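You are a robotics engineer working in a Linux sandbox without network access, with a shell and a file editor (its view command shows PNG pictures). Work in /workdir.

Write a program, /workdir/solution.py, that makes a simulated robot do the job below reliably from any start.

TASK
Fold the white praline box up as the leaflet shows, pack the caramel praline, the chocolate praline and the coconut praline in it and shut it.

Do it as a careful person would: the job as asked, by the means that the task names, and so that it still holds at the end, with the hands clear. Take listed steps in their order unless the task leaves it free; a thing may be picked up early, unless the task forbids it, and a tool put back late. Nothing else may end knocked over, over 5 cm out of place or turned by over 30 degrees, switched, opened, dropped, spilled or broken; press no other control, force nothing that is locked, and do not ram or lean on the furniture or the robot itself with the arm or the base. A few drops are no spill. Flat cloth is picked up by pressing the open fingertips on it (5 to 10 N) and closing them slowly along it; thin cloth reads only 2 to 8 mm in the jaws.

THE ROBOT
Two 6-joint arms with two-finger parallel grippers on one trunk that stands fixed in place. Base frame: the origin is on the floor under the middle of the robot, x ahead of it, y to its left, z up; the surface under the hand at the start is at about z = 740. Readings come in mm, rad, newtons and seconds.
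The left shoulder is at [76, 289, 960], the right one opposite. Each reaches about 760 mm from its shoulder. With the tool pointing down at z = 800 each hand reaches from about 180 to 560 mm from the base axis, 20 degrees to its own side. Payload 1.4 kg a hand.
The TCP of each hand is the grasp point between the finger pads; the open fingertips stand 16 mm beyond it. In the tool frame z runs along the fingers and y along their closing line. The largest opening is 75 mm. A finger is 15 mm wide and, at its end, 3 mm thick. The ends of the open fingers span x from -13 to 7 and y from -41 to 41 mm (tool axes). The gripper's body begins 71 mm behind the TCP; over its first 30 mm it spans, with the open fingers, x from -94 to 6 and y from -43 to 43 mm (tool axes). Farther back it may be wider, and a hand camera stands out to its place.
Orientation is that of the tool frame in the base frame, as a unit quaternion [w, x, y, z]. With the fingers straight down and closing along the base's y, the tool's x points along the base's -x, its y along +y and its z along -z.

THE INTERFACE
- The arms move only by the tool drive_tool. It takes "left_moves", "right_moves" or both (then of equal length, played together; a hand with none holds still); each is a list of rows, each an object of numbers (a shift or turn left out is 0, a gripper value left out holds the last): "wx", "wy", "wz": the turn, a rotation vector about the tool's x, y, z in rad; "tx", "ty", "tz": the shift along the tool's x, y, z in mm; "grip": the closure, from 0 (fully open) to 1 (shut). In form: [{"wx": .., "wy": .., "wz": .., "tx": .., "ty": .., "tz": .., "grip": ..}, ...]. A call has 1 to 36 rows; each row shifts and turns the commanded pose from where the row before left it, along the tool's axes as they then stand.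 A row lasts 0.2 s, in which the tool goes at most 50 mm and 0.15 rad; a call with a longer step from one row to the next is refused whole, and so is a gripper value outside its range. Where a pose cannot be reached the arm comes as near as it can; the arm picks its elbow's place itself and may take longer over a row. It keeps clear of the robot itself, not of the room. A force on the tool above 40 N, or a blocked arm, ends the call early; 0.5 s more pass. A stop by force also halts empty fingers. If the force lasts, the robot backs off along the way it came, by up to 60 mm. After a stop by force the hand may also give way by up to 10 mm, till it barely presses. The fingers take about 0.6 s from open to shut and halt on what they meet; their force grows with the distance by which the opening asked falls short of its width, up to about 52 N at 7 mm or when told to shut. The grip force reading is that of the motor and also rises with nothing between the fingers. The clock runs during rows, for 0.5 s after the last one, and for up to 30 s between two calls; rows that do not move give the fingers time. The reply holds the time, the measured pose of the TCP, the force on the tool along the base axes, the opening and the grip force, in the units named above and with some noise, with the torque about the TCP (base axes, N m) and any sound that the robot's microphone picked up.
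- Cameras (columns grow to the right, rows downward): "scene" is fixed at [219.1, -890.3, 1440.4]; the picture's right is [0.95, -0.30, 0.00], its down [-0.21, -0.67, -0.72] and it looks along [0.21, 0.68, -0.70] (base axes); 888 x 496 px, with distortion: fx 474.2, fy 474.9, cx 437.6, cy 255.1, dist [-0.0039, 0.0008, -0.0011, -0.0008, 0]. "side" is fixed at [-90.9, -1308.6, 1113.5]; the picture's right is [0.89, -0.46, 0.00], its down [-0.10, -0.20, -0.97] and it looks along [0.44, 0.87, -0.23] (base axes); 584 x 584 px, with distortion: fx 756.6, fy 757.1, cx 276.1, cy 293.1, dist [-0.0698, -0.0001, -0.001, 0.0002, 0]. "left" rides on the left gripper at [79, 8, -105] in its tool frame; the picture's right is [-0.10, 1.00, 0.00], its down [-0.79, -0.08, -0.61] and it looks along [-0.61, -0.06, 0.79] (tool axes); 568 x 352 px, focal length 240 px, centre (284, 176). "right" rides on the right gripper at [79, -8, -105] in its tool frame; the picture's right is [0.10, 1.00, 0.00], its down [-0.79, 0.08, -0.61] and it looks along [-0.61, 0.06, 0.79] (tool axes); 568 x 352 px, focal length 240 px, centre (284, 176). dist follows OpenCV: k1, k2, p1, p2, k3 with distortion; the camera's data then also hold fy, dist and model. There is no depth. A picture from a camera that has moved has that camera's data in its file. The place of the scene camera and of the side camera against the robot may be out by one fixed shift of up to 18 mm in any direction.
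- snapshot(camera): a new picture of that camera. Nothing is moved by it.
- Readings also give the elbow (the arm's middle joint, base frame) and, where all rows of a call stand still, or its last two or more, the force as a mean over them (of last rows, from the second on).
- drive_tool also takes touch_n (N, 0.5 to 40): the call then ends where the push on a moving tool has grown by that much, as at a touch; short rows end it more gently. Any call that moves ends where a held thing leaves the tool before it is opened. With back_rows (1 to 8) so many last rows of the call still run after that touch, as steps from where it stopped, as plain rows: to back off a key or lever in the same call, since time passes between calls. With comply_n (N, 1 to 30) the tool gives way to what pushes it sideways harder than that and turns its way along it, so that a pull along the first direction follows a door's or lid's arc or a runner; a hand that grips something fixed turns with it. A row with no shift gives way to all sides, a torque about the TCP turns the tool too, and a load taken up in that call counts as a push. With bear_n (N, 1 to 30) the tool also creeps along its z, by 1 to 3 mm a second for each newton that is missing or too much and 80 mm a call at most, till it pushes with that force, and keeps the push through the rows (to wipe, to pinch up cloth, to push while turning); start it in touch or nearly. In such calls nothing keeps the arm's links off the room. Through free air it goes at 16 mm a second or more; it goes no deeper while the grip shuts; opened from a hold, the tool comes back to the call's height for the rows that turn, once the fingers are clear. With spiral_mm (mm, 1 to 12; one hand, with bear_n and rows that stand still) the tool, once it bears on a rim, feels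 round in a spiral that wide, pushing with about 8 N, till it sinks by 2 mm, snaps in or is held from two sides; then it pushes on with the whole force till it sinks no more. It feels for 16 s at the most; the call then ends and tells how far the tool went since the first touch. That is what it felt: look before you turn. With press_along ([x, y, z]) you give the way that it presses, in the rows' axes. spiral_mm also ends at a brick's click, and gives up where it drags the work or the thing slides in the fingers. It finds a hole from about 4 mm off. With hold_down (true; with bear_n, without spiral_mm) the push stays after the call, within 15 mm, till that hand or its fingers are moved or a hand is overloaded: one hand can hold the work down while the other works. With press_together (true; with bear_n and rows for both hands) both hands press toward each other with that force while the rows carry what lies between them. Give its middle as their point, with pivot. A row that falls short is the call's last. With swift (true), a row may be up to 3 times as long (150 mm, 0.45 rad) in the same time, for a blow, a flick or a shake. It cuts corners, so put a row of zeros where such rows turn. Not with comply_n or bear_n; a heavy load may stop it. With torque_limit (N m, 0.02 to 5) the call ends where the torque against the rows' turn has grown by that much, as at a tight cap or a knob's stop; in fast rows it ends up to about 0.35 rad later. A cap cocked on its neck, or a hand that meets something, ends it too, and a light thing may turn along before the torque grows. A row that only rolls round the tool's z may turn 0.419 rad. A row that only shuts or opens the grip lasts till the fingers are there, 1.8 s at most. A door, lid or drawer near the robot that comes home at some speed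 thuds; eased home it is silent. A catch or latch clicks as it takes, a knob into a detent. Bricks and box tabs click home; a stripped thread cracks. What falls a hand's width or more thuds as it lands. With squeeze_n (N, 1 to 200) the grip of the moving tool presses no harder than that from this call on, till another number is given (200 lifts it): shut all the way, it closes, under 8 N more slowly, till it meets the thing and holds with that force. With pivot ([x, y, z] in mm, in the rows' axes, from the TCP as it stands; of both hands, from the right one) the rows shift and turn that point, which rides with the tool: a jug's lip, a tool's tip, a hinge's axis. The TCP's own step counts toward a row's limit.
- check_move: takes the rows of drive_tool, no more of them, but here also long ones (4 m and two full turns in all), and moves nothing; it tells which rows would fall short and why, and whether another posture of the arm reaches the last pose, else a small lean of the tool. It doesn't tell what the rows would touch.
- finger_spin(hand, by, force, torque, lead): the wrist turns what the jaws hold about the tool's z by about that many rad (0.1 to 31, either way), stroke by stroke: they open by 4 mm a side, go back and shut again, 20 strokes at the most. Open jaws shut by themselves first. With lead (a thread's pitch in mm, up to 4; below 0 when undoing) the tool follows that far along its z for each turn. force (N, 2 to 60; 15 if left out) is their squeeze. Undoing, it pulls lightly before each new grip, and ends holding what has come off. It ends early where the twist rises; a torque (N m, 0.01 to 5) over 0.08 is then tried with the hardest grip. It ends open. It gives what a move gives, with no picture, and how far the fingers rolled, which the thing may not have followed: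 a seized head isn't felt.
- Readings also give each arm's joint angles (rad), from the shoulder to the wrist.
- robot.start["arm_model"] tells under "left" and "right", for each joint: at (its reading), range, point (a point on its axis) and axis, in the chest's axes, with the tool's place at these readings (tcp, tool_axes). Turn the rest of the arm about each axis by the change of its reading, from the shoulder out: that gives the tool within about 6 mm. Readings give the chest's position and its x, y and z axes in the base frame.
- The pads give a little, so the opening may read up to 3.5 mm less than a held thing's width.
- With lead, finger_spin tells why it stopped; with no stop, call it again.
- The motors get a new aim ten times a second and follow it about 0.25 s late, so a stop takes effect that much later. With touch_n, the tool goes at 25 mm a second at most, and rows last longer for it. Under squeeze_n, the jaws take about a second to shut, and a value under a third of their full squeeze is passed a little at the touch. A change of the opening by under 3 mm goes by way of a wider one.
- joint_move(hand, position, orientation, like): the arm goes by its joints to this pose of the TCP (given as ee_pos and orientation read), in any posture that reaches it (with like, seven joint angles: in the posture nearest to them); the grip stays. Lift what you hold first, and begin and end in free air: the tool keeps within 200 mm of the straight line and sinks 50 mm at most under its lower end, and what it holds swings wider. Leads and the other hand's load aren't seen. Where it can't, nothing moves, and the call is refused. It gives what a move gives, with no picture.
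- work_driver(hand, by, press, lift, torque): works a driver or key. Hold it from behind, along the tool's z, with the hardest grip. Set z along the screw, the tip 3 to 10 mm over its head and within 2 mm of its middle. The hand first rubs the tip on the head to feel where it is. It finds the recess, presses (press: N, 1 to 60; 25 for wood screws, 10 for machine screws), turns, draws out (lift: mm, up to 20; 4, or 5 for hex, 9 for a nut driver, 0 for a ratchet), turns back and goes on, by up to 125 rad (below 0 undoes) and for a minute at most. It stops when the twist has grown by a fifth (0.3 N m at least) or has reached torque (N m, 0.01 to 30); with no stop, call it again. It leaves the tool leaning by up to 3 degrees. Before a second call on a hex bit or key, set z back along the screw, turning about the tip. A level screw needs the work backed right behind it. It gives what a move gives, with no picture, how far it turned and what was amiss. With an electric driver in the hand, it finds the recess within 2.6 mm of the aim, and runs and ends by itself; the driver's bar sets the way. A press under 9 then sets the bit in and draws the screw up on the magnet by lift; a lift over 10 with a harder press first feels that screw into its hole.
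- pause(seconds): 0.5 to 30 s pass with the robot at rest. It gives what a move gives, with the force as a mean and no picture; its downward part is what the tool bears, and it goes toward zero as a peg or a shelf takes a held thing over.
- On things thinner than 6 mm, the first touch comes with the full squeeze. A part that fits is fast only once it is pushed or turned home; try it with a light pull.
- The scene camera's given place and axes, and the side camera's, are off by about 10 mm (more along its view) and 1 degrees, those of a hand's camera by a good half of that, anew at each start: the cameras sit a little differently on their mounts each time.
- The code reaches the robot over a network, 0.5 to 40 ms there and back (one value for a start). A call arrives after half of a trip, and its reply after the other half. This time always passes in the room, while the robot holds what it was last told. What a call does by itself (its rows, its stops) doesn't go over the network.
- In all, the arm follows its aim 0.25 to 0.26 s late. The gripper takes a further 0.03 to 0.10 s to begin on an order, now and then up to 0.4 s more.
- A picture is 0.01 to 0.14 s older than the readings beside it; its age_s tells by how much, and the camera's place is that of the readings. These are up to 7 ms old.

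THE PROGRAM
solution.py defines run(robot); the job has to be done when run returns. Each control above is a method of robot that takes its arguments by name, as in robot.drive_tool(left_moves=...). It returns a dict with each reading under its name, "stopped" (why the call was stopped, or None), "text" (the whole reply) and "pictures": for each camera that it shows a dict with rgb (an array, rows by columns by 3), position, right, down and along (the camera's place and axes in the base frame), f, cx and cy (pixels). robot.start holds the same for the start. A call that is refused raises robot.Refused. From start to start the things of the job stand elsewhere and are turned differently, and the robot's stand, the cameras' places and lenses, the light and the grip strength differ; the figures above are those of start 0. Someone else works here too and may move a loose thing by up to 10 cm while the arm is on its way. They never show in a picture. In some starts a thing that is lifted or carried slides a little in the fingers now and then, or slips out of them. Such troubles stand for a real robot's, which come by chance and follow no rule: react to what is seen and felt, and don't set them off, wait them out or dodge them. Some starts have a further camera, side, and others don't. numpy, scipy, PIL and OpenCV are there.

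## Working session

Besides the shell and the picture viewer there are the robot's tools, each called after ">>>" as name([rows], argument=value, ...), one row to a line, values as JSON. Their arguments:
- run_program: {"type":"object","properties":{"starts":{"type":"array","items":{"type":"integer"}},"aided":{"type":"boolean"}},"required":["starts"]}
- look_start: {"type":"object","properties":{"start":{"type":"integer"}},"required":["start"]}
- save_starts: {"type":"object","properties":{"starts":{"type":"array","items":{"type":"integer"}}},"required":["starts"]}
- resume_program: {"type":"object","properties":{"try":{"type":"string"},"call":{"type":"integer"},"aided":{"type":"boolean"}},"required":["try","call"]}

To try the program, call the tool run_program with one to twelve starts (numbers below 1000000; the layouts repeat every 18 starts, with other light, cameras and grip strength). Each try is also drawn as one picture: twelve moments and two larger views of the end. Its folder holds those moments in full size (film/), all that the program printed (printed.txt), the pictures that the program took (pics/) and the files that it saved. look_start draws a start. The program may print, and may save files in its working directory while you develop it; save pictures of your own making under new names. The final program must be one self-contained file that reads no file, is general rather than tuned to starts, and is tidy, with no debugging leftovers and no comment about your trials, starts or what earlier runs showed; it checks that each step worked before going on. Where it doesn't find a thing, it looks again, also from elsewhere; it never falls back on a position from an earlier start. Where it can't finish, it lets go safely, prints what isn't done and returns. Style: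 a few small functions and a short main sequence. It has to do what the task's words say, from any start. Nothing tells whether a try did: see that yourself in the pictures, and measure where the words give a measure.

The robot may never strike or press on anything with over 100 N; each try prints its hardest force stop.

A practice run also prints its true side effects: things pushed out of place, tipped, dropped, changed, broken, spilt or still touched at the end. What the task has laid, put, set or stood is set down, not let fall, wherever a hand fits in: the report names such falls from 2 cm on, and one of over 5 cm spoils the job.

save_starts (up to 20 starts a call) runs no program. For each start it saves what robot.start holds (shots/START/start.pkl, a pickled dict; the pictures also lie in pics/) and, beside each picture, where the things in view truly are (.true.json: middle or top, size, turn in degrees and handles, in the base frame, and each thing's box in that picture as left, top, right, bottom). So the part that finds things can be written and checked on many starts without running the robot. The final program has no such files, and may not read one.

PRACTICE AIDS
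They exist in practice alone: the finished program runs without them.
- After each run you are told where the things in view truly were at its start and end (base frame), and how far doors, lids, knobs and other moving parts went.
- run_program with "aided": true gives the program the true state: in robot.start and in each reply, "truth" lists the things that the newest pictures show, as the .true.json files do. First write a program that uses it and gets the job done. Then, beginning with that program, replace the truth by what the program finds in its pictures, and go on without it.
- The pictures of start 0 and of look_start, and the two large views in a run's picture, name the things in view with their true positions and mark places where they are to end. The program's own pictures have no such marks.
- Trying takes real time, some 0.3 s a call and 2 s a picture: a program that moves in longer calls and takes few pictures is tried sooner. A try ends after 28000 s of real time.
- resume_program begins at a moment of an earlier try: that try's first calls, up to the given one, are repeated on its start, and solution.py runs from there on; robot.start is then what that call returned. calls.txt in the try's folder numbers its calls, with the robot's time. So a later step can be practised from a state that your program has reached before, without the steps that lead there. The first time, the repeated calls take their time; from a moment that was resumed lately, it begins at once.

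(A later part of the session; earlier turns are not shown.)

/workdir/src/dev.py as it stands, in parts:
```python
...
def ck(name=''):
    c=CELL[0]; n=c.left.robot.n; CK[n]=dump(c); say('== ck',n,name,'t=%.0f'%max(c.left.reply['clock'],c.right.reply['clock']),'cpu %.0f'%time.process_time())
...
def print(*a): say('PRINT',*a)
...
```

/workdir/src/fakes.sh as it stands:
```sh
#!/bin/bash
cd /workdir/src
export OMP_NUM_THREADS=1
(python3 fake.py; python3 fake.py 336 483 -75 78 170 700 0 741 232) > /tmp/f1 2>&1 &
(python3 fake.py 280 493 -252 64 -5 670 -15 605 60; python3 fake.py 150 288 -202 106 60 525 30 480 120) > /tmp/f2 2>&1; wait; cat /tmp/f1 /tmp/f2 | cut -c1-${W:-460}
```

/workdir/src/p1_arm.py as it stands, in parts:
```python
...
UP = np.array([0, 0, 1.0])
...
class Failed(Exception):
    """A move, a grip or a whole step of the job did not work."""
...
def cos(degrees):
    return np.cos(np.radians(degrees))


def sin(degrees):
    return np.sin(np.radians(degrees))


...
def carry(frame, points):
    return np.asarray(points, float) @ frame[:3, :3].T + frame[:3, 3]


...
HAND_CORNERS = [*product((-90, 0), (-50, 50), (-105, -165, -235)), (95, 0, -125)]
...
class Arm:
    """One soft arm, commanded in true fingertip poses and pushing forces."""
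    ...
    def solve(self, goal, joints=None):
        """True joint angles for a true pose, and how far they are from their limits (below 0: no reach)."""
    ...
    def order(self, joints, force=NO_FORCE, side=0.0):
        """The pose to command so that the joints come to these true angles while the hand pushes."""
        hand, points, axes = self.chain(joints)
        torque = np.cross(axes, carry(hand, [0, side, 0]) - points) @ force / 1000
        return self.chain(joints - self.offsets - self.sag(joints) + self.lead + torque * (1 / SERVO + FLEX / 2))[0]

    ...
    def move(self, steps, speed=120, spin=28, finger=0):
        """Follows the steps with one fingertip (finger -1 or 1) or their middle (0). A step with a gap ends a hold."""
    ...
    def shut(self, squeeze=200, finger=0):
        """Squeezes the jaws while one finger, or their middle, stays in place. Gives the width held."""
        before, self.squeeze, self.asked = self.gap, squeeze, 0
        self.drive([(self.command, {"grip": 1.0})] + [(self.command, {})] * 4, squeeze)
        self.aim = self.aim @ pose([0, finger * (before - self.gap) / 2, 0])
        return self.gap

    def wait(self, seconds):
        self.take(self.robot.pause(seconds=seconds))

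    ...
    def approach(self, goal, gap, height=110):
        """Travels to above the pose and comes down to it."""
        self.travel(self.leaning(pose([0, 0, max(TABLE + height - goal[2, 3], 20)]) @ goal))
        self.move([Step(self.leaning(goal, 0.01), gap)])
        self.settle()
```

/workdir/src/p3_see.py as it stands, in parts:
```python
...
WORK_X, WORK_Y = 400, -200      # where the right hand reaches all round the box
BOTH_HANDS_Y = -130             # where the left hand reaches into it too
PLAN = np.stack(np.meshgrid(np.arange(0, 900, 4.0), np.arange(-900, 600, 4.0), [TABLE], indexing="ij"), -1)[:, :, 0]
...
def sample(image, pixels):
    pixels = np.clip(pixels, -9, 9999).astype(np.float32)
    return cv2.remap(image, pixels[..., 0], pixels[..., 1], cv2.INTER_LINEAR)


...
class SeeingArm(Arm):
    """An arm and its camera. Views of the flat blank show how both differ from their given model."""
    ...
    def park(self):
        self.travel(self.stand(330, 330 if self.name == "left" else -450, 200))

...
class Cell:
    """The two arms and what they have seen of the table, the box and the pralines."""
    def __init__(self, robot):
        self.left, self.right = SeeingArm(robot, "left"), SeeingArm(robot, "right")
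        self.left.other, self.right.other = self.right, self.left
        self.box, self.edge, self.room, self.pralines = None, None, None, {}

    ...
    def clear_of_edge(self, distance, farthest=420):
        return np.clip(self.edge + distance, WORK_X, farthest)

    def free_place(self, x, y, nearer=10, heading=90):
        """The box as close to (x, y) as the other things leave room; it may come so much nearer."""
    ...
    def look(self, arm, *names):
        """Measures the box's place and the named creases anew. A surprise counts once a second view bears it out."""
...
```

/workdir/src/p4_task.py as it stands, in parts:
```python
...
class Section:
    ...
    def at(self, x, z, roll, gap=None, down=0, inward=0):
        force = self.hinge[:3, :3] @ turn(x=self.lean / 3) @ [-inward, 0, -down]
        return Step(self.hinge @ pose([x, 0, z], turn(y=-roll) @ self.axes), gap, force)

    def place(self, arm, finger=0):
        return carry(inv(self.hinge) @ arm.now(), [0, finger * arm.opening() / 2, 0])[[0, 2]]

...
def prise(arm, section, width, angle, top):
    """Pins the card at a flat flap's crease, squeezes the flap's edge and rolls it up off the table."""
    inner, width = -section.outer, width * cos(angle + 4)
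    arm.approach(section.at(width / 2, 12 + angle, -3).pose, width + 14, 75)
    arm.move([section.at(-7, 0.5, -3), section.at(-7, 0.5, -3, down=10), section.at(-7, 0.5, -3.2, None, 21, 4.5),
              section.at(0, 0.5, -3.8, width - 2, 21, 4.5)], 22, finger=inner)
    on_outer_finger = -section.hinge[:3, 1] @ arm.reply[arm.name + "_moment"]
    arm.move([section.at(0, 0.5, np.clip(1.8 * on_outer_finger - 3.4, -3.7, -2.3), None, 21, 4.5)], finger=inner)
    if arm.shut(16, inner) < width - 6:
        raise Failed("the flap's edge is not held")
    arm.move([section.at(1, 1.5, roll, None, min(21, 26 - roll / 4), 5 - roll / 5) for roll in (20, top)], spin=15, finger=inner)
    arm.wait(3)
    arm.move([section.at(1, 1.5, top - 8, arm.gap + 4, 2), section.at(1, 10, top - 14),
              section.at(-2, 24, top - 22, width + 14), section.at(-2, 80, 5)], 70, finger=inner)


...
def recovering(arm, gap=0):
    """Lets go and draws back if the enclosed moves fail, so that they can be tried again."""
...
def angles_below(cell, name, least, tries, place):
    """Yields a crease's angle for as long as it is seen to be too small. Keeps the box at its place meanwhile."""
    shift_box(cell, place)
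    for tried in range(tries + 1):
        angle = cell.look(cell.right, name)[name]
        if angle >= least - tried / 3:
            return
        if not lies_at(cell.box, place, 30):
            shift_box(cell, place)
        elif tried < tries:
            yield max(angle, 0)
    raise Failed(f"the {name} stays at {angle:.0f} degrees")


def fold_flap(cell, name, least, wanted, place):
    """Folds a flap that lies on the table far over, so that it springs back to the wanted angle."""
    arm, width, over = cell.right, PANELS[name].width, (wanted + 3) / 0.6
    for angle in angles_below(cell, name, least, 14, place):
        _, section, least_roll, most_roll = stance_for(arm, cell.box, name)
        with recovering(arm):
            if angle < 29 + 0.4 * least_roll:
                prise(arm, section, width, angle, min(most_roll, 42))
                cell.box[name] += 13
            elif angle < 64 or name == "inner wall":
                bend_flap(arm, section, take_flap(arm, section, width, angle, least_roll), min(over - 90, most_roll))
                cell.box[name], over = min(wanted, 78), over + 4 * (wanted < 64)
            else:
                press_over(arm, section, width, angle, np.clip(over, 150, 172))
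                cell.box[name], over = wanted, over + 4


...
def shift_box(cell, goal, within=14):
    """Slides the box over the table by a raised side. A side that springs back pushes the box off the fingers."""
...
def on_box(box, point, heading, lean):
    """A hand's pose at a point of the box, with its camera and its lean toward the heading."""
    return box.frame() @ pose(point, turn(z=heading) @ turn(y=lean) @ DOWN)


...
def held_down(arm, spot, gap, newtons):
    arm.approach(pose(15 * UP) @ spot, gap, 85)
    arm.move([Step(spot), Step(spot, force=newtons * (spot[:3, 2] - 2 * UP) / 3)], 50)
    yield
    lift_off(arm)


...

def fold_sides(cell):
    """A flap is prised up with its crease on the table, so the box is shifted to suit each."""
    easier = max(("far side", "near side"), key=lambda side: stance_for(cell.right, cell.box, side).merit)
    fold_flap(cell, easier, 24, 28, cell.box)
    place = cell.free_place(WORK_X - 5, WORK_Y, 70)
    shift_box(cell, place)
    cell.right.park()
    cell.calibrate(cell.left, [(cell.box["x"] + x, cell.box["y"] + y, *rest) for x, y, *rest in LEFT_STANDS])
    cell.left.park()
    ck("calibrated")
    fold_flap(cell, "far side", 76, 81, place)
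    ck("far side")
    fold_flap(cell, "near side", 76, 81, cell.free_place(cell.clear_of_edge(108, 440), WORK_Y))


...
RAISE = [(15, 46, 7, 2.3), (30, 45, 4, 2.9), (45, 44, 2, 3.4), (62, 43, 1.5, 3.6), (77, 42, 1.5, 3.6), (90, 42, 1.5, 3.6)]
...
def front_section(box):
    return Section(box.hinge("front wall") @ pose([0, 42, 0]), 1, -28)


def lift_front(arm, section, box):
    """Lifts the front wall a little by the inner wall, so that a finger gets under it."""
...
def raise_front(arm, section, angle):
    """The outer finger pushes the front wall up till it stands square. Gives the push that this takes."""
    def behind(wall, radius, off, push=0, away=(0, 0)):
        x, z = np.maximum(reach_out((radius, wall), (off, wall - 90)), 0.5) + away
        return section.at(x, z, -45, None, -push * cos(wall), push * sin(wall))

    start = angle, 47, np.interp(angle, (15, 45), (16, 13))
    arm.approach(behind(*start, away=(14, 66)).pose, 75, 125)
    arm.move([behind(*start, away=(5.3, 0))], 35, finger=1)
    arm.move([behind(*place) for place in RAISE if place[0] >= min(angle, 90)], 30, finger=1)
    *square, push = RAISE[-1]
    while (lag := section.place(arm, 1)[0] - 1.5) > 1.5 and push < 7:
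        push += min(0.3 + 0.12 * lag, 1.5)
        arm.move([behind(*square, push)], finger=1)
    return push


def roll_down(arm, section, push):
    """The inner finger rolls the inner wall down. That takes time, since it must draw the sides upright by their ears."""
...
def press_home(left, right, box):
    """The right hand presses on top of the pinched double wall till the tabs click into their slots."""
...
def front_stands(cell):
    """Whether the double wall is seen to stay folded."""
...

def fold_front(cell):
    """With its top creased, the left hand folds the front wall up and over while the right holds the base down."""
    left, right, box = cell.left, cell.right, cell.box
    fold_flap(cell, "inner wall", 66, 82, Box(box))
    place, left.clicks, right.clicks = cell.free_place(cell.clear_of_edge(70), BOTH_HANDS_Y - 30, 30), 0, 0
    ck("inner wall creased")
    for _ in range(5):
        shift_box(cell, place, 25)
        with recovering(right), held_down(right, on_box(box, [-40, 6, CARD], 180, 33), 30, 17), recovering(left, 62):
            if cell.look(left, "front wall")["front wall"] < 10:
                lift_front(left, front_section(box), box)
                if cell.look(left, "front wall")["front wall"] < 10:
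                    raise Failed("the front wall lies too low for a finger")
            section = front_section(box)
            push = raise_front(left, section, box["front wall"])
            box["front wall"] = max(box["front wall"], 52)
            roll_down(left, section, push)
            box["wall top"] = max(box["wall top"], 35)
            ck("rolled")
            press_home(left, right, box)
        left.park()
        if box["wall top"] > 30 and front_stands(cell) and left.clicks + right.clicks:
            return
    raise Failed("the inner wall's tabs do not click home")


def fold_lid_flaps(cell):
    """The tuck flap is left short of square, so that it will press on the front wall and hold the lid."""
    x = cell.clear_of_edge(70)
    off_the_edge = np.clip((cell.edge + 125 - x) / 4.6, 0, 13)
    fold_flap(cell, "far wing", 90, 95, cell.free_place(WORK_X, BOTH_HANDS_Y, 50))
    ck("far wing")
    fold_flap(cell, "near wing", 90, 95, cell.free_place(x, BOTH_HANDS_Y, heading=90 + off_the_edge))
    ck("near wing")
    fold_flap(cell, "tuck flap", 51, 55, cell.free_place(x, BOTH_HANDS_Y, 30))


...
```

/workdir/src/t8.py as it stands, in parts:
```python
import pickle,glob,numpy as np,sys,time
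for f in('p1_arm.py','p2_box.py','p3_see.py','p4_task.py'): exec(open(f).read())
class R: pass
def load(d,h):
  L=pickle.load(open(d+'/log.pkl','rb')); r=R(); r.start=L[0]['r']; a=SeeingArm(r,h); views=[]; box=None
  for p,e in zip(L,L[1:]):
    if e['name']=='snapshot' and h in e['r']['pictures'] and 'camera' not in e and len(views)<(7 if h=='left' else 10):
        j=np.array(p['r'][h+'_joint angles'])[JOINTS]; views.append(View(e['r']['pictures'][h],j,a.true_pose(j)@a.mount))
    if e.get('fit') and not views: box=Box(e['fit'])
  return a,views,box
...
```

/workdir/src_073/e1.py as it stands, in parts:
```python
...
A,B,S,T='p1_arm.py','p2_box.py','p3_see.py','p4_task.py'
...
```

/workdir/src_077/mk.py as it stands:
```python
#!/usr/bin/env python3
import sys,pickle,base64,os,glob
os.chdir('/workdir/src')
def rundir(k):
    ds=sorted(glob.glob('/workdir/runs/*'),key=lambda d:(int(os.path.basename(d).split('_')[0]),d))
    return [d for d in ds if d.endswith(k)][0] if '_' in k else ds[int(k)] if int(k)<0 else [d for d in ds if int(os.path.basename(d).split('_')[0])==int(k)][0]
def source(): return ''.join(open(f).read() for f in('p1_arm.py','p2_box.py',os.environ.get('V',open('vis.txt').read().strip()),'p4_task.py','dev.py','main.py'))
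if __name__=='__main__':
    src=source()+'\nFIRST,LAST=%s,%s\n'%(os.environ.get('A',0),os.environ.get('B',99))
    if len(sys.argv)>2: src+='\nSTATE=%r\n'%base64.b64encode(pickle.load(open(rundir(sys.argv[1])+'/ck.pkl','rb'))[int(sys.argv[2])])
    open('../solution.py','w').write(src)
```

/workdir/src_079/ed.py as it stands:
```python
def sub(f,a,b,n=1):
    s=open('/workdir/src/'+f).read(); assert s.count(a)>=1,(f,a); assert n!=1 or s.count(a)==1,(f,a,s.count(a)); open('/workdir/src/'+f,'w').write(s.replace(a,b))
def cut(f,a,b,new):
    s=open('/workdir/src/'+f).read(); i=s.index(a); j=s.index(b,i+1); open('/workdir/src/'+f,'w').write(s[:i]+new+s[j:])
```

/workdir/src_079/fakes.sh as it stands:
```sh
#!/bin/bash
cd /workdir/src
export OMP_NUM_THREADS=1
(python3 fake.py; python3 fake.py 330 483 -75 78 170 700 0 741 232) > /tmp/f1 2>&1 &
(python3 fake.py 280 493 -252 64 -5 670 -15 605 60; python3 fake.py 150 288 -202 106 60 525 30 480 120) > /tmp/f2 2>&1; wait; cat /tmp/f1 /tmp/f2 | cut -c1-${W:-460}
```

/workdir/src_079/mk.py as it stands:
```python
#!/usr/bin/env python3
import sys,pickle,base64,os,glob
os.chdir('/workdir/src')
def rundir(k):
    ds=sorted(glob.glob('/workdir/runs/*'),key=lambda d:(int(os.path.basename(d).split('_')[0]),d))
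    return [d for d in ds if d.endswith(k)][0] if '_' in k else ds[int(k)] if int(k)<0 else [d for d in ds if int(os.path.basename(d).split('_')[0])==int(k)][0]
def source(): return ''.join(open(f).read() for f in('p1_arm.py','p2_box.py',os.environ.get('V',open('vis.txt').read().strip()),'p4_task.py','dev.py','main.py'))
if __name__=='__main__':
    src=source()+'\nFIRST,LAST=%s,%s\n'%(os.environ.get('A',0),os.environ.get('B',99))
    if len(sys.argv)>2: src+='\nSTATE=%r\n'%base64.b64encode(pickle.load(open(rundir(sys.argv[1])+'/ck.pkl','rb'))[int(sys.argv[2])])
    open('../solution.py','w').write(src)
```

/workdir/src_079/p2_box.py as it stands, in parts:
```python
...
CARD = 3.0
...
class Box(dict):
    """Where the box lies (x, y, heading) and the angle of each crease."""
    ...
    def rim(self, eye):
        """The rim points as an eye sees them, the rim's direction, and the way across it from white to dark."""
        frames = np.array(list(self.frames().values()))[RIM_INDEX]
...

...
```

```bash
cd /workdir/src && export OMP_NUM_THREADS=1; cp -r /workdir/src /workdir/src_081; python3 - <<'E'
from ed import *
sub('p4_task.py','-3.7, -2.3)','-3.7, -2.7)')
sub('p4_task.py','least - tried / 3','least - tried / 4')
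sub('p4_task.py','angles_below(cell, name, least, 14, place)','angles_below(cell, name, least, 20, place)')
sub('p4_task.py','''    arm.move([behind(*place) for place in RAISE if place[0] >= min(angle, 90)], 30, finger=1)
    *square, push = RAISE[-1]
''','''    places = [(*place, push * (1 if angle < 40 else 0.55)) for *place, push in RAISE if place[0] >= min(angle, 90)]
    arm.move([behind(*place) for place in places], 30, finger=1)
    *square, push = places[-1]
''')
sub('p4_task.py','Gives the push that this takes."""','Gives the push that this takes, less for a creased wall."""')
sub('p3_see.py','return np.clip(self.edge + distance, WORK_X, farthest)','return max(min(self.edge + distance, farthest), self.work_x)')
sub('p3_see.py','self.box, self.edge, self.room, self.pralines = None, None, None, {}','self.box, self.edge, self.room, self.work_x, self.pralines = None, None, None, WORK_X, {}')
sub('p4_task.py','''    cell.left.park()
    ck("calibrated")''','''    cell.left.park()
    cell.work_x = clear_of_trunk(cell.left, cell.box)
    ck("calibrated")''')
sub('p4_task.py','''def fold_sides(cell):''','''def clear_of_trunk(arm, box):
    """How far out the box must lie for this hand's camera to pass the trunk when it holds the front wall."""
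    holding = front_section(Box(box, x=WORK_X, y=BOTH_HANDS_Y, heading=90)).at(-15, 25, 0).pose
    camera = carry(arm.order(arm.solve(holding)[0], -14 * UP), HAND_CORNERS[-1])
    return WORK_X + np.clip(198 - camera[0], 0, 35)


def fold_sides(cell):''')
cut('p4_task.py','def fold_front','def fold_lid_flaps','''def level_top(arm, box):
    """A slanting pinch on the locked wall's inner corner sets its top level."""
    section = front_section(box)
    for roll, height in ((-33, 42), (-45, 44)):
        clear = section.at(-6 - 35 * sin(roll), height + 35 * cos(roll), roll)
        arm.approach(clear.pose, 44, 110)
        arm.move([section.at(-6, height, roll), section.at(-6, height, roll, 22)], 50)
        arm.shut()
        arm.wait(2)
        arm.move([section.at(-6, height, roll, None, 13, 4)])
        arm.wait(4)
        arm.move([section.at(-6, height, roll + 15, None, 13, 3)], spin=10)
        arm.wait(3)
        arm.move([section.at(-6, height, roll + 15), section.at(-6, height, roll, 44), clear], 50)
        arm.wait(2)
    arm.park()


def base_held(arm, box):
    return held_down(arm, on_box(box, [-40, 6, CARD], 180, 33), 30, 17)


def fold_front(cell):
    """With its top creased, the left hand folds the front wall up and over while the right holds the base down."""
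    left, right, box = cell.left, cell.right, cell.box
    fold_flap(cell, "inner wall", 66, 82, Box(box))
    place, left.clicks, right.clicks = cell.free_place(cell.clear_of_edge(70), BOTH_HANDS_Y - 30, 15), 0, 0
    ck("inner wall creased")
    for _ in range(8):
        shift_box(cell, place, 18)
        with recovering(right), base_held(right, box), recovering(left, 62):
            if cell.look(left, "front wall")["front wall"] < 10:
                lift_front(left, front_section(box), box)
                if cell.look(left, "front wall")["front wall"] < 10:
                    raise Failed("the front wall lies too low for a finger")
            section = front_section(box)
            push = raise_front(left, section, box["front wall"])
            box["front wall"] = max(box["front wall"], 52)
            roll_down(left, section, push)
            box["wall top"] = max(box["wall top"], 35)
            ck("rolled")
            press_home(left, right, box)
        left.park()
        if box["wall top"] > 30 and front_stands(cell) and left.clicks + right.clicks:
            ck("locked")
            with recovering(right), base_held(right, box), recovering(left, 62):
                level_top(left, box)
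            ck("levelled")
            return
    raise Failed("the inner wall's tabs do not click home")


''')
E
cat > t14.py <<'E'
from t8 import *
o=[]
for d in sorted(glob.glob('/workdir/runs/07[89]*')+glob.glob('/workdir/runs/08*')):
    C=pickle.load(open(d+'/ck.pkl','rb')); S=pickle.loads(C[sorted(C)[1]]); a=SeeingArm.__new__(SeeingArm); a.__dict__.update(S['arms']['left']); c=Cell.__new__(Cell); c.__dict__.update(S['cell'],box=Box(pickle.loads(C[sorted(C)[5]])['box'])); c.room=np.float32(c.room)
    c.work_x=clear_of_trunk(a,Box(S['box'])); p=c.free_place(c.clear_of_edge(70),-160,15); o.append('%s:%d>%d,%d'%(d.split('start')[1],c.work_x,p['x'],p['y']))
print(*o)
E
python3 t14.py; ./mk.py; W=1200 ./fakes.sh | sed -E "s/\((8|9|36|31|27), '(twist|press_hom|held_down)[^)]*\),? ?//g"
```

```text
1:413>413,-160 2:419>404,-210 5:400>400,-165 7:411>411,-160 10:400>395,-180 11:420>420,-160 4:408>408,-160 9:400>400,-160 12:400>400,-160 3:424>409,-215 4:407>407,-160 8:403>403,-160 13:407>407,-160 14:400>400,-160 15:405>405,-160 16:433>433,-160
BEND 11 48;BEND 12 48;BEND 10 48;BEND 18 45;BEND 11 7;== ck 661 end t=1093 cpu 13;clearance [(72, 'lift_lid', 'r', '-26,31,-210', '-75,19,-270')]
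BEND 11 48;BEND 10 39;BEND 10 48;BEND 15 39;BEND 11 7;== ck 730 end t=1189 cpu 21;clearance [(72, 'lift_lid', 'r', '-26,31,-210', '-75,19,-270')]
BEND 11 48;BEND 12 48;BEND 10 48;BEND 17 45;BEND 10 7;== ck 661 end t=1089 cpu 15;clearance [(72, 'lift_lid', 'r', '-26,31,-210', '-75,19,-270')]
BEND 10 48;BEND 18 42;BEND 10 48;BEND 16 42;BEND 11 7;== ck 706 end t=1145 cpu 16;clearance [(72, 'lift_lid', 'r', '-26,31,-210', '-75,19,-270')]
```

```bash
cd /workdir/src && export OMP_NUM_THREADS=1; sed -i 's/np.clip(198 - camera\[0\], 0, 35)/np.clip(186 - camera[0], 0, 35)/' p4_task.py; python3 t14.py; ./mk.py; W=100 ./fakes.sh
```

```text
1:401>401,-160 2:407>392,-160 5:400>400,-165 7:400>400,-160 10:400>395,-180 11:408>408,-160 4:400>400,-160 9:400>400,-160 12:400>400,-160 3:412>397,-160 4:400>402,-160 8:400>400,-160 13:400>400,-160 14:400>400,-160 15:400>400,-160 16:421>421,-160
BEND 11 48;BEND 12 48;BEND 10 48;BEND 18 45;BEND 11 7;== ck 661 end t=1093 cpu 13;clearance [(8, 'tw
BEND 11 48;BEND 10 39;BEND 10 48;BEND 15 39;BEND 11 7;== ck 730 end t=1189 cpu 22;clearance [(9, 'tw
BEND 11 48;BEND 12 48;BEND 10 48;BEND 17 45;BEND 10 7;== ck 661 end t=1089 cpu 15;clearance [(9, 'tw
BEND 10 48;BEND 18 42;BEND 10 48;BEND 16 45;BEND 12 7;== ck 706 end t=1145 cpu 16;clearance [(9, 'tw
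```

```bash
cd /workdir/src && export OMP_NUM_THREADS=1; cat > t15.py <<'E'
from t8 import *
for d in('078_start2','080_start3','081_start16'):
    C=pickle.load(open('/workdir/runs/'+d+'/ck.pkl','rb')); S=pickle.loads(C[sorted(C)[5]]); room=np.float32(S['cell']['room'])
    print(d,[[int(sample(room,(Box(S['box'],x=x,y=y,heading=90).rim(1e5*UP)[0][None,:,1::-1]-PLAN[0,0,1::-1])/4).min()) for x in(390,400,410,420,435)] for y in(-130,-160,-200)])
E
python3 t15.py
```

```text
078_start2 [[28, 18, 8, 0, 0], [32, 22, 12, 2, 0], [37, 28, 20, 11, 0]]
080_start3 [[31, 23, 13, 4, 0], [40, 30, 20, 10, 0], [43, 33, 24, 14, 1]]
081_start16 [[68, 58, 48, 39, 26], [80, 71, 63, 55, 43], [94, 84, 74, 64, 49]]
```

```bash
cd /workdir/src && export OMP_NUM_THREADS=1; python3 - <<'E'
from ed import *
sub('p4_task.py','shift_box(cell, place, 18)','shift_box(cell, Box(place, x=place["x"] + 3 * (left.trunk_front - Arm.trunk_front)), 18)')
E
./mk.py; W=100 ./fakes.sh
```

```text
BEND 11 48;BEND 12 48;BEND 10 48;BEND 18 45;BEND 11 7;== ck 661 end t=1093 cpu 13;clearance [(8, 'tw
BEND 11 48;BEND 10 39;BEND 10 48;BEND 15 39;BEND 11 7;== ck 730 end t=1189 cpu 22;clearance [(9, 'tw
BEND 11 48;BEND 12 48;BEND 10 48;BEND 17 45;BEND 10 7;== ck 661 end t=1089 cpu 15;clearance [(9, 'tw
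BEND 10 48;BEND 18 42;BEND 10 48;BEND 16 45;BEND 12 7;== ck 706 end t=1145 cpu 16;clearance [(9, 'tw
```

>>> run_program(starts=[17,5,30,20], aided=true)

```text
start 17: the program ran to its end; ended at 1212 s after 713 calls; force stops 1, the hardest at 40 N; side effects: none; picture: runs/082_start17/film.png
truly, at the start (base frame, mm): white praline box middle [444.0, -284.0, 741.0], turned 162.0 degrees; caramel praline middle [339.0, 197.0, 758.0], turned 5.0 degrees; white praline box inside top [444.0, -286.0, 743.0], turned 162.0 degrees; chocolate praline middle [346.0, 117.0, 758.0], turned 45.0 degrees; coconut praline middle [353.0, 38.0, 758.0], turned 85.0 degrees; white praline box right side middle [329.0, -246.0, 741.0], turned to 0.0 degrees (shut 90.0, open 0.0); praline board middle [346.0, 117.0, 745.0], turned -175.0 degrees; white praline box right back ear middle [290.0, -366.0, 741.0], turned to 0.0 degrees (shut 90.0, open 0.0); white praline box right front ear middle [368.0, -125.0, 741.0], turned to -0.0 degrees (shut 90.0, open 0.0); white praline box back wall middle [405.0, -405.0, 741.0], turned to -0.0 degrees (shut 90.0, open 0.0); white praline box front wall middle [484.0, -163.0, 741.0], turned to -0.0 degrees (shut 90.0, open 0.0); white praline box wall top middle [492.0, -136.0, 741.0], turned to -0.0 degrees (shut 90.0, open 0.0); white praline box inner wall middle [501.0, -110.0, 741.0], turned to 0.0 degrees (shut 90.0, open 0.0); white praline box left side middle [560.0, -322.0, 741.0], turned to 0.0 degrees (shut 90.0, open 0.0); white praline box left back ear middle [521.0, -442.0, 741.0], turned to 0.0 degrees (shut 90.0, open 0.0); white praline box left front ear middle [599.0, -200.0, 741.0], turned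 to -0.0 degrees (shut 90.0, open 0.0)
truly, at the end (base frame, mm): white praline box middle [396.0, -123.0, 741.0], turned -178.0 degrees; caramel praline middle [362.0, -160.0, 751.0], turned -1.0 degrees; white praline box inside top [396.0, -125.0, 743.0], turned -178.0 degrees; chocolate praline middle [427.0, -82.0, 751.0], turned 61.0 degrees; coconut praline middle [356.0, -83.0, 751.0], turned 105.0 degrees; white praline box right back ear middle [330.0, -224.0, 767.0], turned to 89.4 degrees (shut 90.0, open 0.0); white praline box back wall middle [399.0, -226.0, 767.0], turned to 87.6 degrees (shut 90.0, open 0.0); praline board middle [346.0, 117.0, 745.0], turned -175.0 degrees; white praline box left back ear middle [467.0, -220.0, 767.0], turned to 89.4 degrees (shut 90.0, open 0.0); white praline box lid middle [396.0, -131.0, 788.0], turned to 94.4 degrees (shut 90.0, open 0.0); white praline box right lid wing middle [305.0, -131.0, 768.0], turned to 92.7 degrees (shut 90.0, open 0.0); white praline box right side middle [299.0, -126.0, 767.0], turned to 89.6 degrees (shut 90.0, open 0.0); red napkin middle [651.0, 259.0, 753.0], its own corners [[719.0, 243.0, 741.0], [726.0, 324.0, 751.0], [550.0, 239.0, 741.0], [658.0, 160.0, 742.0]], 35% lying open; white praline box left lid wing middle [488.0, -125.0, 768.0], turned to 89.6 degrees (shut 90.0, open 0.0); white praline box wall top middle [393.0, -25.0, 791.0], turned to 91.7 degrees (shut 90.0, open 0.0); white praline box left side middle [492.0, -120.0, 767.0], turned to 89.6 degrees (shut 90.0, open 0.0)
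truly, parts that move: white praline box right side turns from 90 (shut) to 0 (open) degrees: 0 at the start, 0 to 136.7 on the way, 89.6 at the end; white praline box right back ear turns from 90 (shut) to 0 (open) degrees: 0 at the start, -3.3 to 149.7 on the way, 89.4 at the end; white praline box right front ear turns from 90 (shut) to 0 (open) degrees: -0 at the start, -3.1 to 149.9 on the way, 89.6 at the end; white praline box back wall turns from 90 (shut) to 0 (open) degrees: -0 at the start, -3.3 to 90.5 on the way, 87.6 at the end; white praline box front wall turns from 90 (shut) to 0 (open) degrees: -0 at the start, -0.9 to 90.5 on the way, 89.5 at the end; white praline box wall top turns from 90 (shut) to 0 (open) degrees: -0 at the start, -0.2 to 94.9 on the way, 91.7 at the end; white praline box inner wall turns from 90 (shut) to 0 (open) degrees: 0 at the start, 0 to 134.6 on the way, 88.8 at the end; white praline box left side turns from 90 (shut) to 0 (open) degrees: 0 at the start, 0 to 138.1 on the way, 89.6 at the end

start 5: the program ran to its end; ended at 1316 s after 766 calls; force stops 1, the hardest at 40 N; side effects: none; picture: runs/082_start5/film.png
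truly, at the start (base frame, mm): white praline box middle [434.0, -189.0, 741.0], turned 151.0 degrees; caramel praline middle [306.0, 178.0, 758.0], turned 51.0 degrees; white praline box inside top [433.0, -190.0, 743.0], turned 151.0 degrees; chocolate praline middle [368.0, 127.0, 758.0], turned 91.0 degrees; coconut praline middle [430.0, 77.0, 758.0], turned 131.0 degrees; white praline box right side middle [328.0, -130.0, 741.0], turned to 0.0 degrees (shut 90.0, open 0.0); white praline box right back ear middle [267.0, -240.0, 741.0], turned to 0.0 degrees (shut 90.0, open 0.0); white praline box right front ear middle [390.0, -18.0, 741.0], turned to -0.0 degrees (shut 90.0, open 0.0); white praline box back wall middle [373.0, -300.0, 741.0], turned to -0.0 degrees (shut 90.0, open 0.0); white praline box front wall middle [495.0, -78.0, 741.0], turned to -0.0 degrees (shut 90.0, open 0.0); white praline box wall top middle [509.0, -53.0, 741.0], turned to -0.0 degrees (shut 90.0, open 0.0); white praline box right lid wing middle [214.0, -355.0, 741.0], turned to 0.0 degrees (shut 90.0, open 0.0); white praline box inner wall middle [523.0, -29.0, 741.0], turned to 0.0 degrees (shut 90.0, open 0.0); white praline box left side middle [540.0, -248.0, 741.0], turned to 0.0 degrees (shut 90.0, open 0.0); white praline box lid middle [314.0, -406.0, 741.0], turned to -0.0 degrees (shut 90.0, open 0.0); white praline box left back ear middle [479.0, -358.0, 741.0], turned to 0.0 degrees (shut 90.0, open 0.0)
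truly, at the end (base frame, mm): white praline box middle [416.0, -114.0, 741.0], turned -179.0 degrees; caramel praline middle [384.0, -151.0, 751.0], turned 23.0 degrees; white praline box inside top [416.0, -115.0, 743.0], turned -179.0 degrees; chocolate praline middle [449.0, -74.0, 751.0], turned 76.0 degrees; coconut praline middle [377.0, -71.0, 751.0], turned 157.0 degrees; praline board middle [368.0, 128.0, 745.0], turned -129.0 degrees; white praline box right back ear middle [350.0, -214.0, 767.0], turned to 89.4 degrees (shut 90.0, open 0.0); white praline box back wall middle [419.0, -216.0, 767.0], turned to 87.6 degrees (shut 90.0, open 0.0); white praline box left back ear middle [488.0, -210.0, 767.0], turned to 89.4 degrees (shut 90.0, open 0.0); red napkin middle [651.0, 259.0, 753.0], its own corners [[719.0, 243.0, 741.0], [726.0, 324.0, 751.0], [550.0, 239.0, 741.0], [658.0, 160.0, 742.0]], 35% lying open; white praline box lid middle [417.0, -121.0, 788.0], turned to 94.4 degrees (shut 90.0, open 0.0); white praline box right lid wing middle [326.0, -120.0, 768.0], turned to 93.2 degrees (shut 90.0, open 0.0); white praline box right side middle [320.0, -116.0, 767.0], turned to 89.6 degrees (shut 90.0, open 0.0); white praline box wall top middle [414.0, -15.0, 791.0], turned to 90.9 degrees (shut 90.0, open 0.0); white praline box right front ear middle [347.0, -17.0, 767.0], turned to 89.6 degrees (shut 90.0, open 0.0); white praline box front wall middle [414.0, -12.0, 767.0], turned to 89.4 degrees (shut 90.0, open 0.0)
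truly, parts that move: white praline box right side turns from 90 (shut) to 0 (open) degrees: 0 at the start, 0 to 137.9 on the way, 89.6 at the end; white praline box right back ear turns from 90 (shut) to 0 (open) degrees: 0 at the start, -5.1 to 150.4 on the way, 89.4 at the end; white praline box right front ear turns from 90 (shut) to 0 (open) degrees: -0 at the start, -4.9 to 149.9 on the way, 89.6 at the end; white praline box back wall turns from 90 (shut) to 0 (open) degrees: -0 at the start, -2.7 to 90.5 on the way, 87.6 at the end; white praline box front wall turns from 90 (shut) to 0 (open) degrees: -0 at the start, -1.4 to 92 on the way, 89.4 at the end; white praline box wall top turns from 90 (shut) to 0 (open) degrees: -0 at the start, -3.5 to 94.8 on the way, 90.9 at the end; white praline box right lid wing turns from 90 (shut) to 0 (open) degrees: 0 at the start, 0 to 157.9 on the way, 93.2 at the end; white praline box inner wall turns from 90 (shut) to 0 (open) degrees: 0 at the start, 0 to 131.2 on the way, 88.4 at the end

start 30: the program ran to its end; ended at 1246 s after 717 calls; force stops 0; side effects: none; picture: runs/082_start30/film.png
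truly, at the start (base frame, mm): white praline box middle [491.0, -151.0, 741.0], turned 165.0 degrees; caramel praline middle [504.0, 151.0, 758.0], turned -114.0 degrees; white praline box inside top [490.0, -153.0, 743.0], turned 165.0 degrees; chocolate praline middle [431.0, 183.0, 758.0], turned -74.0 degrees; coconut praline middle [358.0, 215.0, 758.0], turned -34.0 degrees; praline board middle [431.0, 183.0, 745.0], turned 66.0 degrees; white praline box right side middle [373.0, -120.0, 741.0], turned to 0.0 degrees (shut 90.0, open 0.0); white praline box right front ear middle [407.0, 3.0, 741.0], turned to -0.0 degrees (shut 90.0, open 0.0); white praline box right back ear middle [341.0, -242.0, 741.0], turned to 0.0 degrees (shut 90.0, open 0.0); white praline box inner wall middle [538.0, 25.0, 741.0], turned to 0.0 degrees (shut 90.0, open 0.0); white praline box wall top middle [531.0, -1.0, 741.0], turned to -0.0 degrees (shut 90.0, open 0.0); white praline box back wall middle [458.0, -274.0, 741.0], turned to -0.0 degrees (shut 90.0, open 0.0); white praline box front wall middle [524.0, -29.0, 741.0], turned to -0.0 degrees (shut 90.0, open 0.0); white praline box right lid wing middle [317.0, -365.0, 741.0], turned to 0.0 degrees (shut 90.0, open 0.0); white praline box lid middle [426.0, -391.0, 741.0], turned to 0.0 degrees (shut 90.0, open 0.0); white praline box left side middle [608.0, -183.0, 741.0], turned to 0.0 degrees (shut 90.0, open 0.0)
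truly, at the end (base frame, mm): white praline box middle [406.0, -129.0, 741.0], turned -179.0 degrees; caramel praline middle [370.0, -163.0, 751.0], turned -153.0 degrees; white praline box inside top [406.0, -131.0, 743.0], turned -179.0 degrees; chocolate praline middle [436.0, -93.0, 751.0], turned -103.0 degrees; coconut praline middle [365.0, -86.0, 751.0], turned -41.0 degrees; praline board middle [431.0, 183.0, 745.0], turned 66.0 degrees; white praline box right back ear middle [340.0, -229.0, 766.0], turned to 89.5 degrees (shut 90.0, open 0.0); white praline box back wall middle [408.0, -232.0, 767.0], turned to 87.6 degrees (shut 90.0, open 0.0); white praline box left back ear middle [477.0, -226.0, 767.0], turned to 89.4 degrees (shut 90.0, open 0.0); white praline box lid middle [406.0, -136.0, 788.0], turned to 94.4 degrees (shut 90.0, open 0.0); white praline box right lid wing middle [314.0, -135.0, 768.0], turned to 89.8 degrees (shut 90.0, open 0.0); white praline box right side middle [310.0, -131.0, 767.0], turned to 90.1 degrees (shut 90.0, open 0.0); white praline box wall top middle [404.0, -31.0, 792.0], turned to 89.7 degrees (shut 90.0, open 0.0); white praline box right front ear middle [337.0, -32.0, 766.0], turned to 89.6 degrees (shut 90.0, open 0.0); white praline box front wall middle [404.0, -27.0, 767.0], turned to 89.5 degrees (shut 90.0, open 0.0); white praline box left lid wing middle [498.0, -132.0, 768.0], turned to 91.7 degrees (shut 90.0, open 0.0)
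truly, parts that move: white praline box right side turns from 90 (shut) to 0 (open) degrees: 0 at the start, 0 to 138.9 on the way, 90.1 at the end; white praline box right front ear turns from 90 (shut) to 0 (open) degrees: -0 at the start, -6.6 to 149.5 on the way, 89.6 at the end; white praline box right back ear turns from 90 (shut) to 0 (open) degrees: 0 at the start, -6.8 to 150.1 on the way, 89.5 at the end; white praline box inner wall turns from 90 (shut) to 0 (open) degrees: 0 at the start, -0.1 to 132.5 on the way, 90.8 at the end; white praline box wall top turns from 90 (shut) to 0 (open) degrees: -0 at the start, -0.5 to 93.3 on the way, 89.7 at the end; white praline box back wall turns from 90 (shut) to 0 (open) degrees: -0 at the start, -3.3 to 90.5 on the way, 87.6 at the end; white praline box front wall turns from 90 (shut) to 0 (open) degrees: -0 at the start, -2.1 to 90.6 on the way, 89.5 at the end; white praline box right lid wing turns from 90 (shut) to 0 (open) degrees: 0 at the start, 0 to 151.2 on the way, 89.8 at the end

start 20: the program ran to its end; ended at 1254 s after 760 calls; force stops 1, the hardest at 40 N; side effects: none; picture: runs/082_start20/film.png
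truly, at the start (base frame, mm): white praline box middle [312.0, -199.0, 741.0], turned 152.0 degrees; caramel praline middle [481.0, 121.0, 758.0], turned -88.0 degrees; white praline box inside top [312.0, -200.0, 743.0], turned 152.0 degrees; chocolate praline middle [401.0, 118.0, 758.0], turned -48.0 degrees; coconut praline middle [321.0, 115.0, 758.0], turned -8.0 degrees; praline board middle [401.0, 118.0, 745.0], turned 92.0 degrees; white praline box right side middle [205.0, -141.0, 741.0], turned to 0.0 degrees (shut 90.0, open 0.0); white praline box front wall middle [372.0, -87.0, 741.0], turned to -0.0 degrees (shut 90.0, open 0.0); white praline box right front ear middle [265.0, -29.0, 741.0], turned to -0.0 degrees (shut 90.0, open 0.0); white praline box wall top middle [385.0, -62.0, 741.0], turned to -0.0 degrees (shut 90.0, open 0.0); white praline box inner wall middle [398.0, -37.0, 741.0], turned to 0.0 degrees (shut 90.0, open 0.0); red napkin middle [551.0, 309.0, 753.0], its own corners [[619.0, 293.0, 741.0], [626.0, 374.0, 751.0], [450.0, 289.0, 741.0], [558.0, 210.0, 742.0]], 35% lying open; white praline box back wall middle [253.0, -311.0, 741.0], turned to -0.0 degrees (shut 90.0, open 0.0); white praline box left side middle [420.0, -256.0, 741.0], turned to 0.0 degrees (shut 90.0, open 0.0); white praline box left front ear middle [480.0, -143.0, 741.0], turned to -0.0 degrees (shut 90.0, open 0.0); white praline box left back ear middle [360.0, -367.0, 741.0], turned to 0.0 degrees (shut 90.0, open 0.0)
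truly, at the end (base frame, mm): white praline box middle [394.0, -123.0, 741.0], turned -177.0 degrees; caramel praline middle [359.0, -156.0, 751.0], turned -121.0 degrees; white praline box inside top [394.0, -125.0, 743.0], turned -177.0 degrees; chocolate praline middle [429.0, -86.0, 751.0], turned -67.0 degrees; coconut praline middle [360.0, -81.0, 751.0], turned -9.0 degrees; white praline box right back ear middle [331.0, -225.0, 766.0], turned to 89.5 degrees (shut 90.0, open 0.0); red napkin middle [551.0, 309.0, 753.0], its own corners [[619.0, 293.0, 741.0], [626.0, 374.0, 751.0], [450.0, 289.0, 741.0], [558.0, 210.0, 742.0]], 35% lying open; white praline box back wall middle [400.0, -226.0, 767.0], turned to 87.6 degrees (shut 90.0, open 0.0); praline board middle [401.0, 118.0, 745.0], turned 92.0 degrees; white praline box left back ear middle [468.0, -218.0, 767.0], turned to 89.4 degrees (shut 90.0, open 0.0); white praline box lid middle [394.0, -130.0, 788.0], turned to 94.4 degrees (shut 90.0, open 0.0); white praline box right lid wing middle [302.0, -133.0, 768.0], turned to 88.1 degrees (shut 90.0, open 0.0); white praline box right side middle [298.0, -129.0, 767.0], turned to 90.1 degrees (shut 90.0, open 0.0); white praline box wall top middle [388.0, -25.0, 791.0], turned to 91.8 degrees (shut 90.0, open 0.0); white praline box front wall middle [388.0, -21.0, 767.0], turned to 89.5 degrees (shut 90.0, open 0.0); white praline box right front ear middle [321.0, -29.0, 766.0], turned to 89.6 degrees (shut 90.0, open 0.0)
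truly, parts that move: white praline box right side turns from 90 (shut) to 0 (open) degrees: 0 at the start, 0 to 132.9 on the way, 90.1 at the end; white praline box front wall turns from 90 (shut) to 0 (open) degrees: -0 at the start, -1.3 to 91.4 on the way, 89.5 at the end; white praline box right front ear turns from 90 (shut) to 0 (open) degrees: -0 at the start, -0.9 to 149.3 on the way, 89.6 at the end; white praline box wall top turns from 90 (shut) to 0 (open) degrees: -0 at the start, -2.8 to 95 on the way, 91.8 at the end; white praline box inner wall turns from 90 (shut) to 0 (open) degrees: 0 at the start, 0 to 134.2 on the way, 88.8 at the end; white praline box back wall turns from 90 (shut) to 0 (open) degrees: -0 at the start, -1.7 to 90.5 on the way, 87.6 at the end; white praline box left side turns from 90 (shut) to 0 (open) degrees: 0 at the start, 0 to 137.9 on the way, 89.6 at the end; white praline box left front ear turns from 90 (shut) to 0 (open) degrees: -0 at the start, -4.8 to 149.1 on the way, 89.6 at the end
```

```bash
cd /workdir/src && ./o.py 4 | cut -c1-2300
```

```text
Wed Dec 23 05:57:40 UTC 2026
082_start17 [31 stage 0 t=24] 34:NS0 46:NS24 B-38 59:NS39 >395,-245 62:NS39 74:NS46 [97 calibrated t=128] 100:FS0 112:FS22 124:FS39 B48 137:FS80 [137 far side t=207] >405,-240 140:NS45 <the right arm: row 3: 40 N > 150:NS46 B45 163:NS79 [163 stage 1 t=244] >405,-240 166:FF-1 189:FF87 192:FB-1 213:FB88 216:NF-1 237:NF88 240:NB-1 261:NB89 [261 stage 2 t=406] 264:IW1 276:IW15 288:IW29 B48 301:IW77 >400,-205 [301 inner wall creased t=480] 304 316 323:FW3 335:FW15 [359 rolled t=578] 379:FW88 [379 locked t=606] [407 levelled t=665] [407 stage 3 t=665] >400,-140 411 423 426:FG0 438:FG22 450:FG39 B48 463:FG81 474:FG94 [474 far wing t=791] >400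,-140 477:NW2 489:NW22 501:NW38 B48 514:NW79 525:NW84 536:NW84 547:NW93 [547 near wing t=946] >400,-140 550:TF1 562:TF16 574:TF38 B7 587:TF53 [587 stage 4 t=1015] 592 Po Paoh Pah Pao 616 Paoh Poh Pha 637 Pao Po Paoh [655 stage 5 t=1099] 659:BW1 LID0 667:TF52 [676 lid lifted t=1138] 683:BW23 LID0 [697 tucked t=1178] 710:BW87 LID95 sh0.76 [710 stage 6 t=1201] [713 end t=1212]
082_start20 [31 stage 0 t=24] 34:FS0 46:FS24 >375,-200 49:FS24 61:FS44 73:FS47 [96 calibrated t=118] 99:FS47 B48 112:FS80 [112 far side t=142] >401,-200 115 127 130:NS0 142:NS25(21) B45 155:NS60 158:NS59 B42 171:NS78 [171 stage 1 t=239] >401,-200 174:FF-1 195:FF88 198:FB-1 219:FB89 222 234 237:NF0 258:NF88 261:NB0 282:NB88 [282 stage 2 t=415] 285:IW3 297:IW11 309:IW21 321:IW39 B48 334:IW77 >391,-160 [334 inner wall creased t=515] 337 349 356:FW4(0) 368:FW14 [397 rolled t=616] 415:FW88 [415 locked t=640] [443 levelled t=700] [443 stage 3 t=700] >390,-130 447 459:sh0.78 462:FG0 474:FG5 486:FG27 B48 499:FG80 510:FG94 [510 far wing t=826] >406,-130 513:sh0.78 525:sh0.76 528:NW2 540:NW23 B45 553:NW75 564:NW82 575:NW86 586:NW88 <the right arm: row 29: 40 N > 597:NW89 [597 near wing t=995] >406,-130 600:TF2 612:TF22 624:TF40 B7 637:TF54 [637 stage 4 t=1066] 642 Pah Pa Pa 663 Paoh Pah Ph 684 Paoh Po Paoh [702 stage 5 t=1145] 706:BW0 LID0 714:TF53 [723 lid lifted t=1183] 730:BW23 LID0 [744 tucked t=1222] 757:BW87 LID95 [757 stage 6 t=1244] [760 end t=1254]
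082_start30 [31 stage 0 t=24] 34:NS0 46:NS21 58:NS33 >395,-200 61:NS33 73:NS48 [96 calibrated t=129] 99:FS0 111:FS23 123:FS38 B48 136:FS80 [136 far side t=206] >400,-200 139:NS47 B48 152:NS80 [152 stage 1 t=232] >400,-200 155:FF-1 176:FF87 179:FB-1 200:FB88 203:NF-1 224:NF88 227:NB-0 248:NB89 [248 stage 2 t=392] 251:IW3 263:IW17 275:IW29 B48 288:IW76 >400,-160 [288 inner wall creased t=470] 291 303 310:FW4 322:FW16 [347 rolled t=567] 365:FW86(90) [365 locked t=590] [393 levelled t=650] [393 stage 3 t=650] >400,-130 397 409 412:FG0 424:FG22 436:FG39 B48 449:FG80 460:FG97 [460 far wing t=771] >400,-130 463:NW0 475:NW23 B48 488:NW79 sh0.71 499:NW83 510:NW83 521:NW87 532:NW88 543:NW87 554:NW89 [554 near wing t=980] >400,-130 557:TF5(1) 569:TF20 581:TF37 B7 594:TF54 [594 stage 4 t=1054] 599 Pah Pa Pa 620:sh0.73 Pho Ph Ph 641 Po Po Paoh [659 stage 5 t=1136] 663:BW1 LID0 671:TF52 [680 lid lifted t=1174] 687:BW24 LID0 [701 tucked t=1214] 714:BW88 LID94 [714 stage 6 t=1237] [717 end t=1246]
082_start5 [31 stage 0 t=24] 34:NS3 46:NS24 >395,-205 49:NS24 61:NS49 [84 calibrated t=105] 87:('far side',) NONE 90:FS0 sh0.78 <PRINT BADLOOK False 9,1,0> 102:FS5 114:FS24 sh0.69 <PRINT BADLOOK False 9,3,0> B48 127:FS80 [127 far side t=192] >400,-205 130:NS48 B48 143:NS81 [143 stage 1 t=218] >400,-205 146:FF-1 167:FF86 170:FB-1 191:FB88 194:NF-1 <PRINT BADLOOK True 1,-1,0> 216 228 231:NB-1 252:NB89 [252 stage 2 t=393] 255:IW2 <PRINT BADLOOK True -7,8,0> 277:IW22 289:IW68 292:IW68 >400,-175 [292 inner wall creased t=475] 295 322 329:FW4(0) 341:FW15 [360 rolled t=584] 380:FW86(90) [380 locked t=611] [408 levelled t=670] [408 stage 3 t=670] >400,-130 412:sh0.77 424:sh0.77 427:FG0 sh0.66 430:FG0 <PRINT BADLOOK False 10,-3,0> 442:FG0 454:FG21 467:FG35 <PRINT BADLOOK False 9,-2,0> B48 480:FG80 491:FG94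 [491 far wing t=829] >400,-130 494:NW0 506:NW11 518:NW29 B48 531:NW83 542:NW86 553:NW87 564:NW87 575:NW94 [575 near wing t=1015] >400,-130 578:sh0.75 590:sh0.74 593:TF0 605:TF19(23) <the right arm: row 1: 40 N > 615:TF22 627:TF39 B7 640:TF53 [640 stage 4 t=1122] 645 Po Paho Paoh Pao 669 Paoh Paho Poh 690 Poah Pao Paoh [708 stage 5 t=1205] 712:BW1 LID0 720:TF52 [729 lid lifted t=1243] 736:BW24 LID1 [750 tucked t=1283] 763:BW88 LID95 [763 stage 6 t=1306] [766 end t=1316]
```

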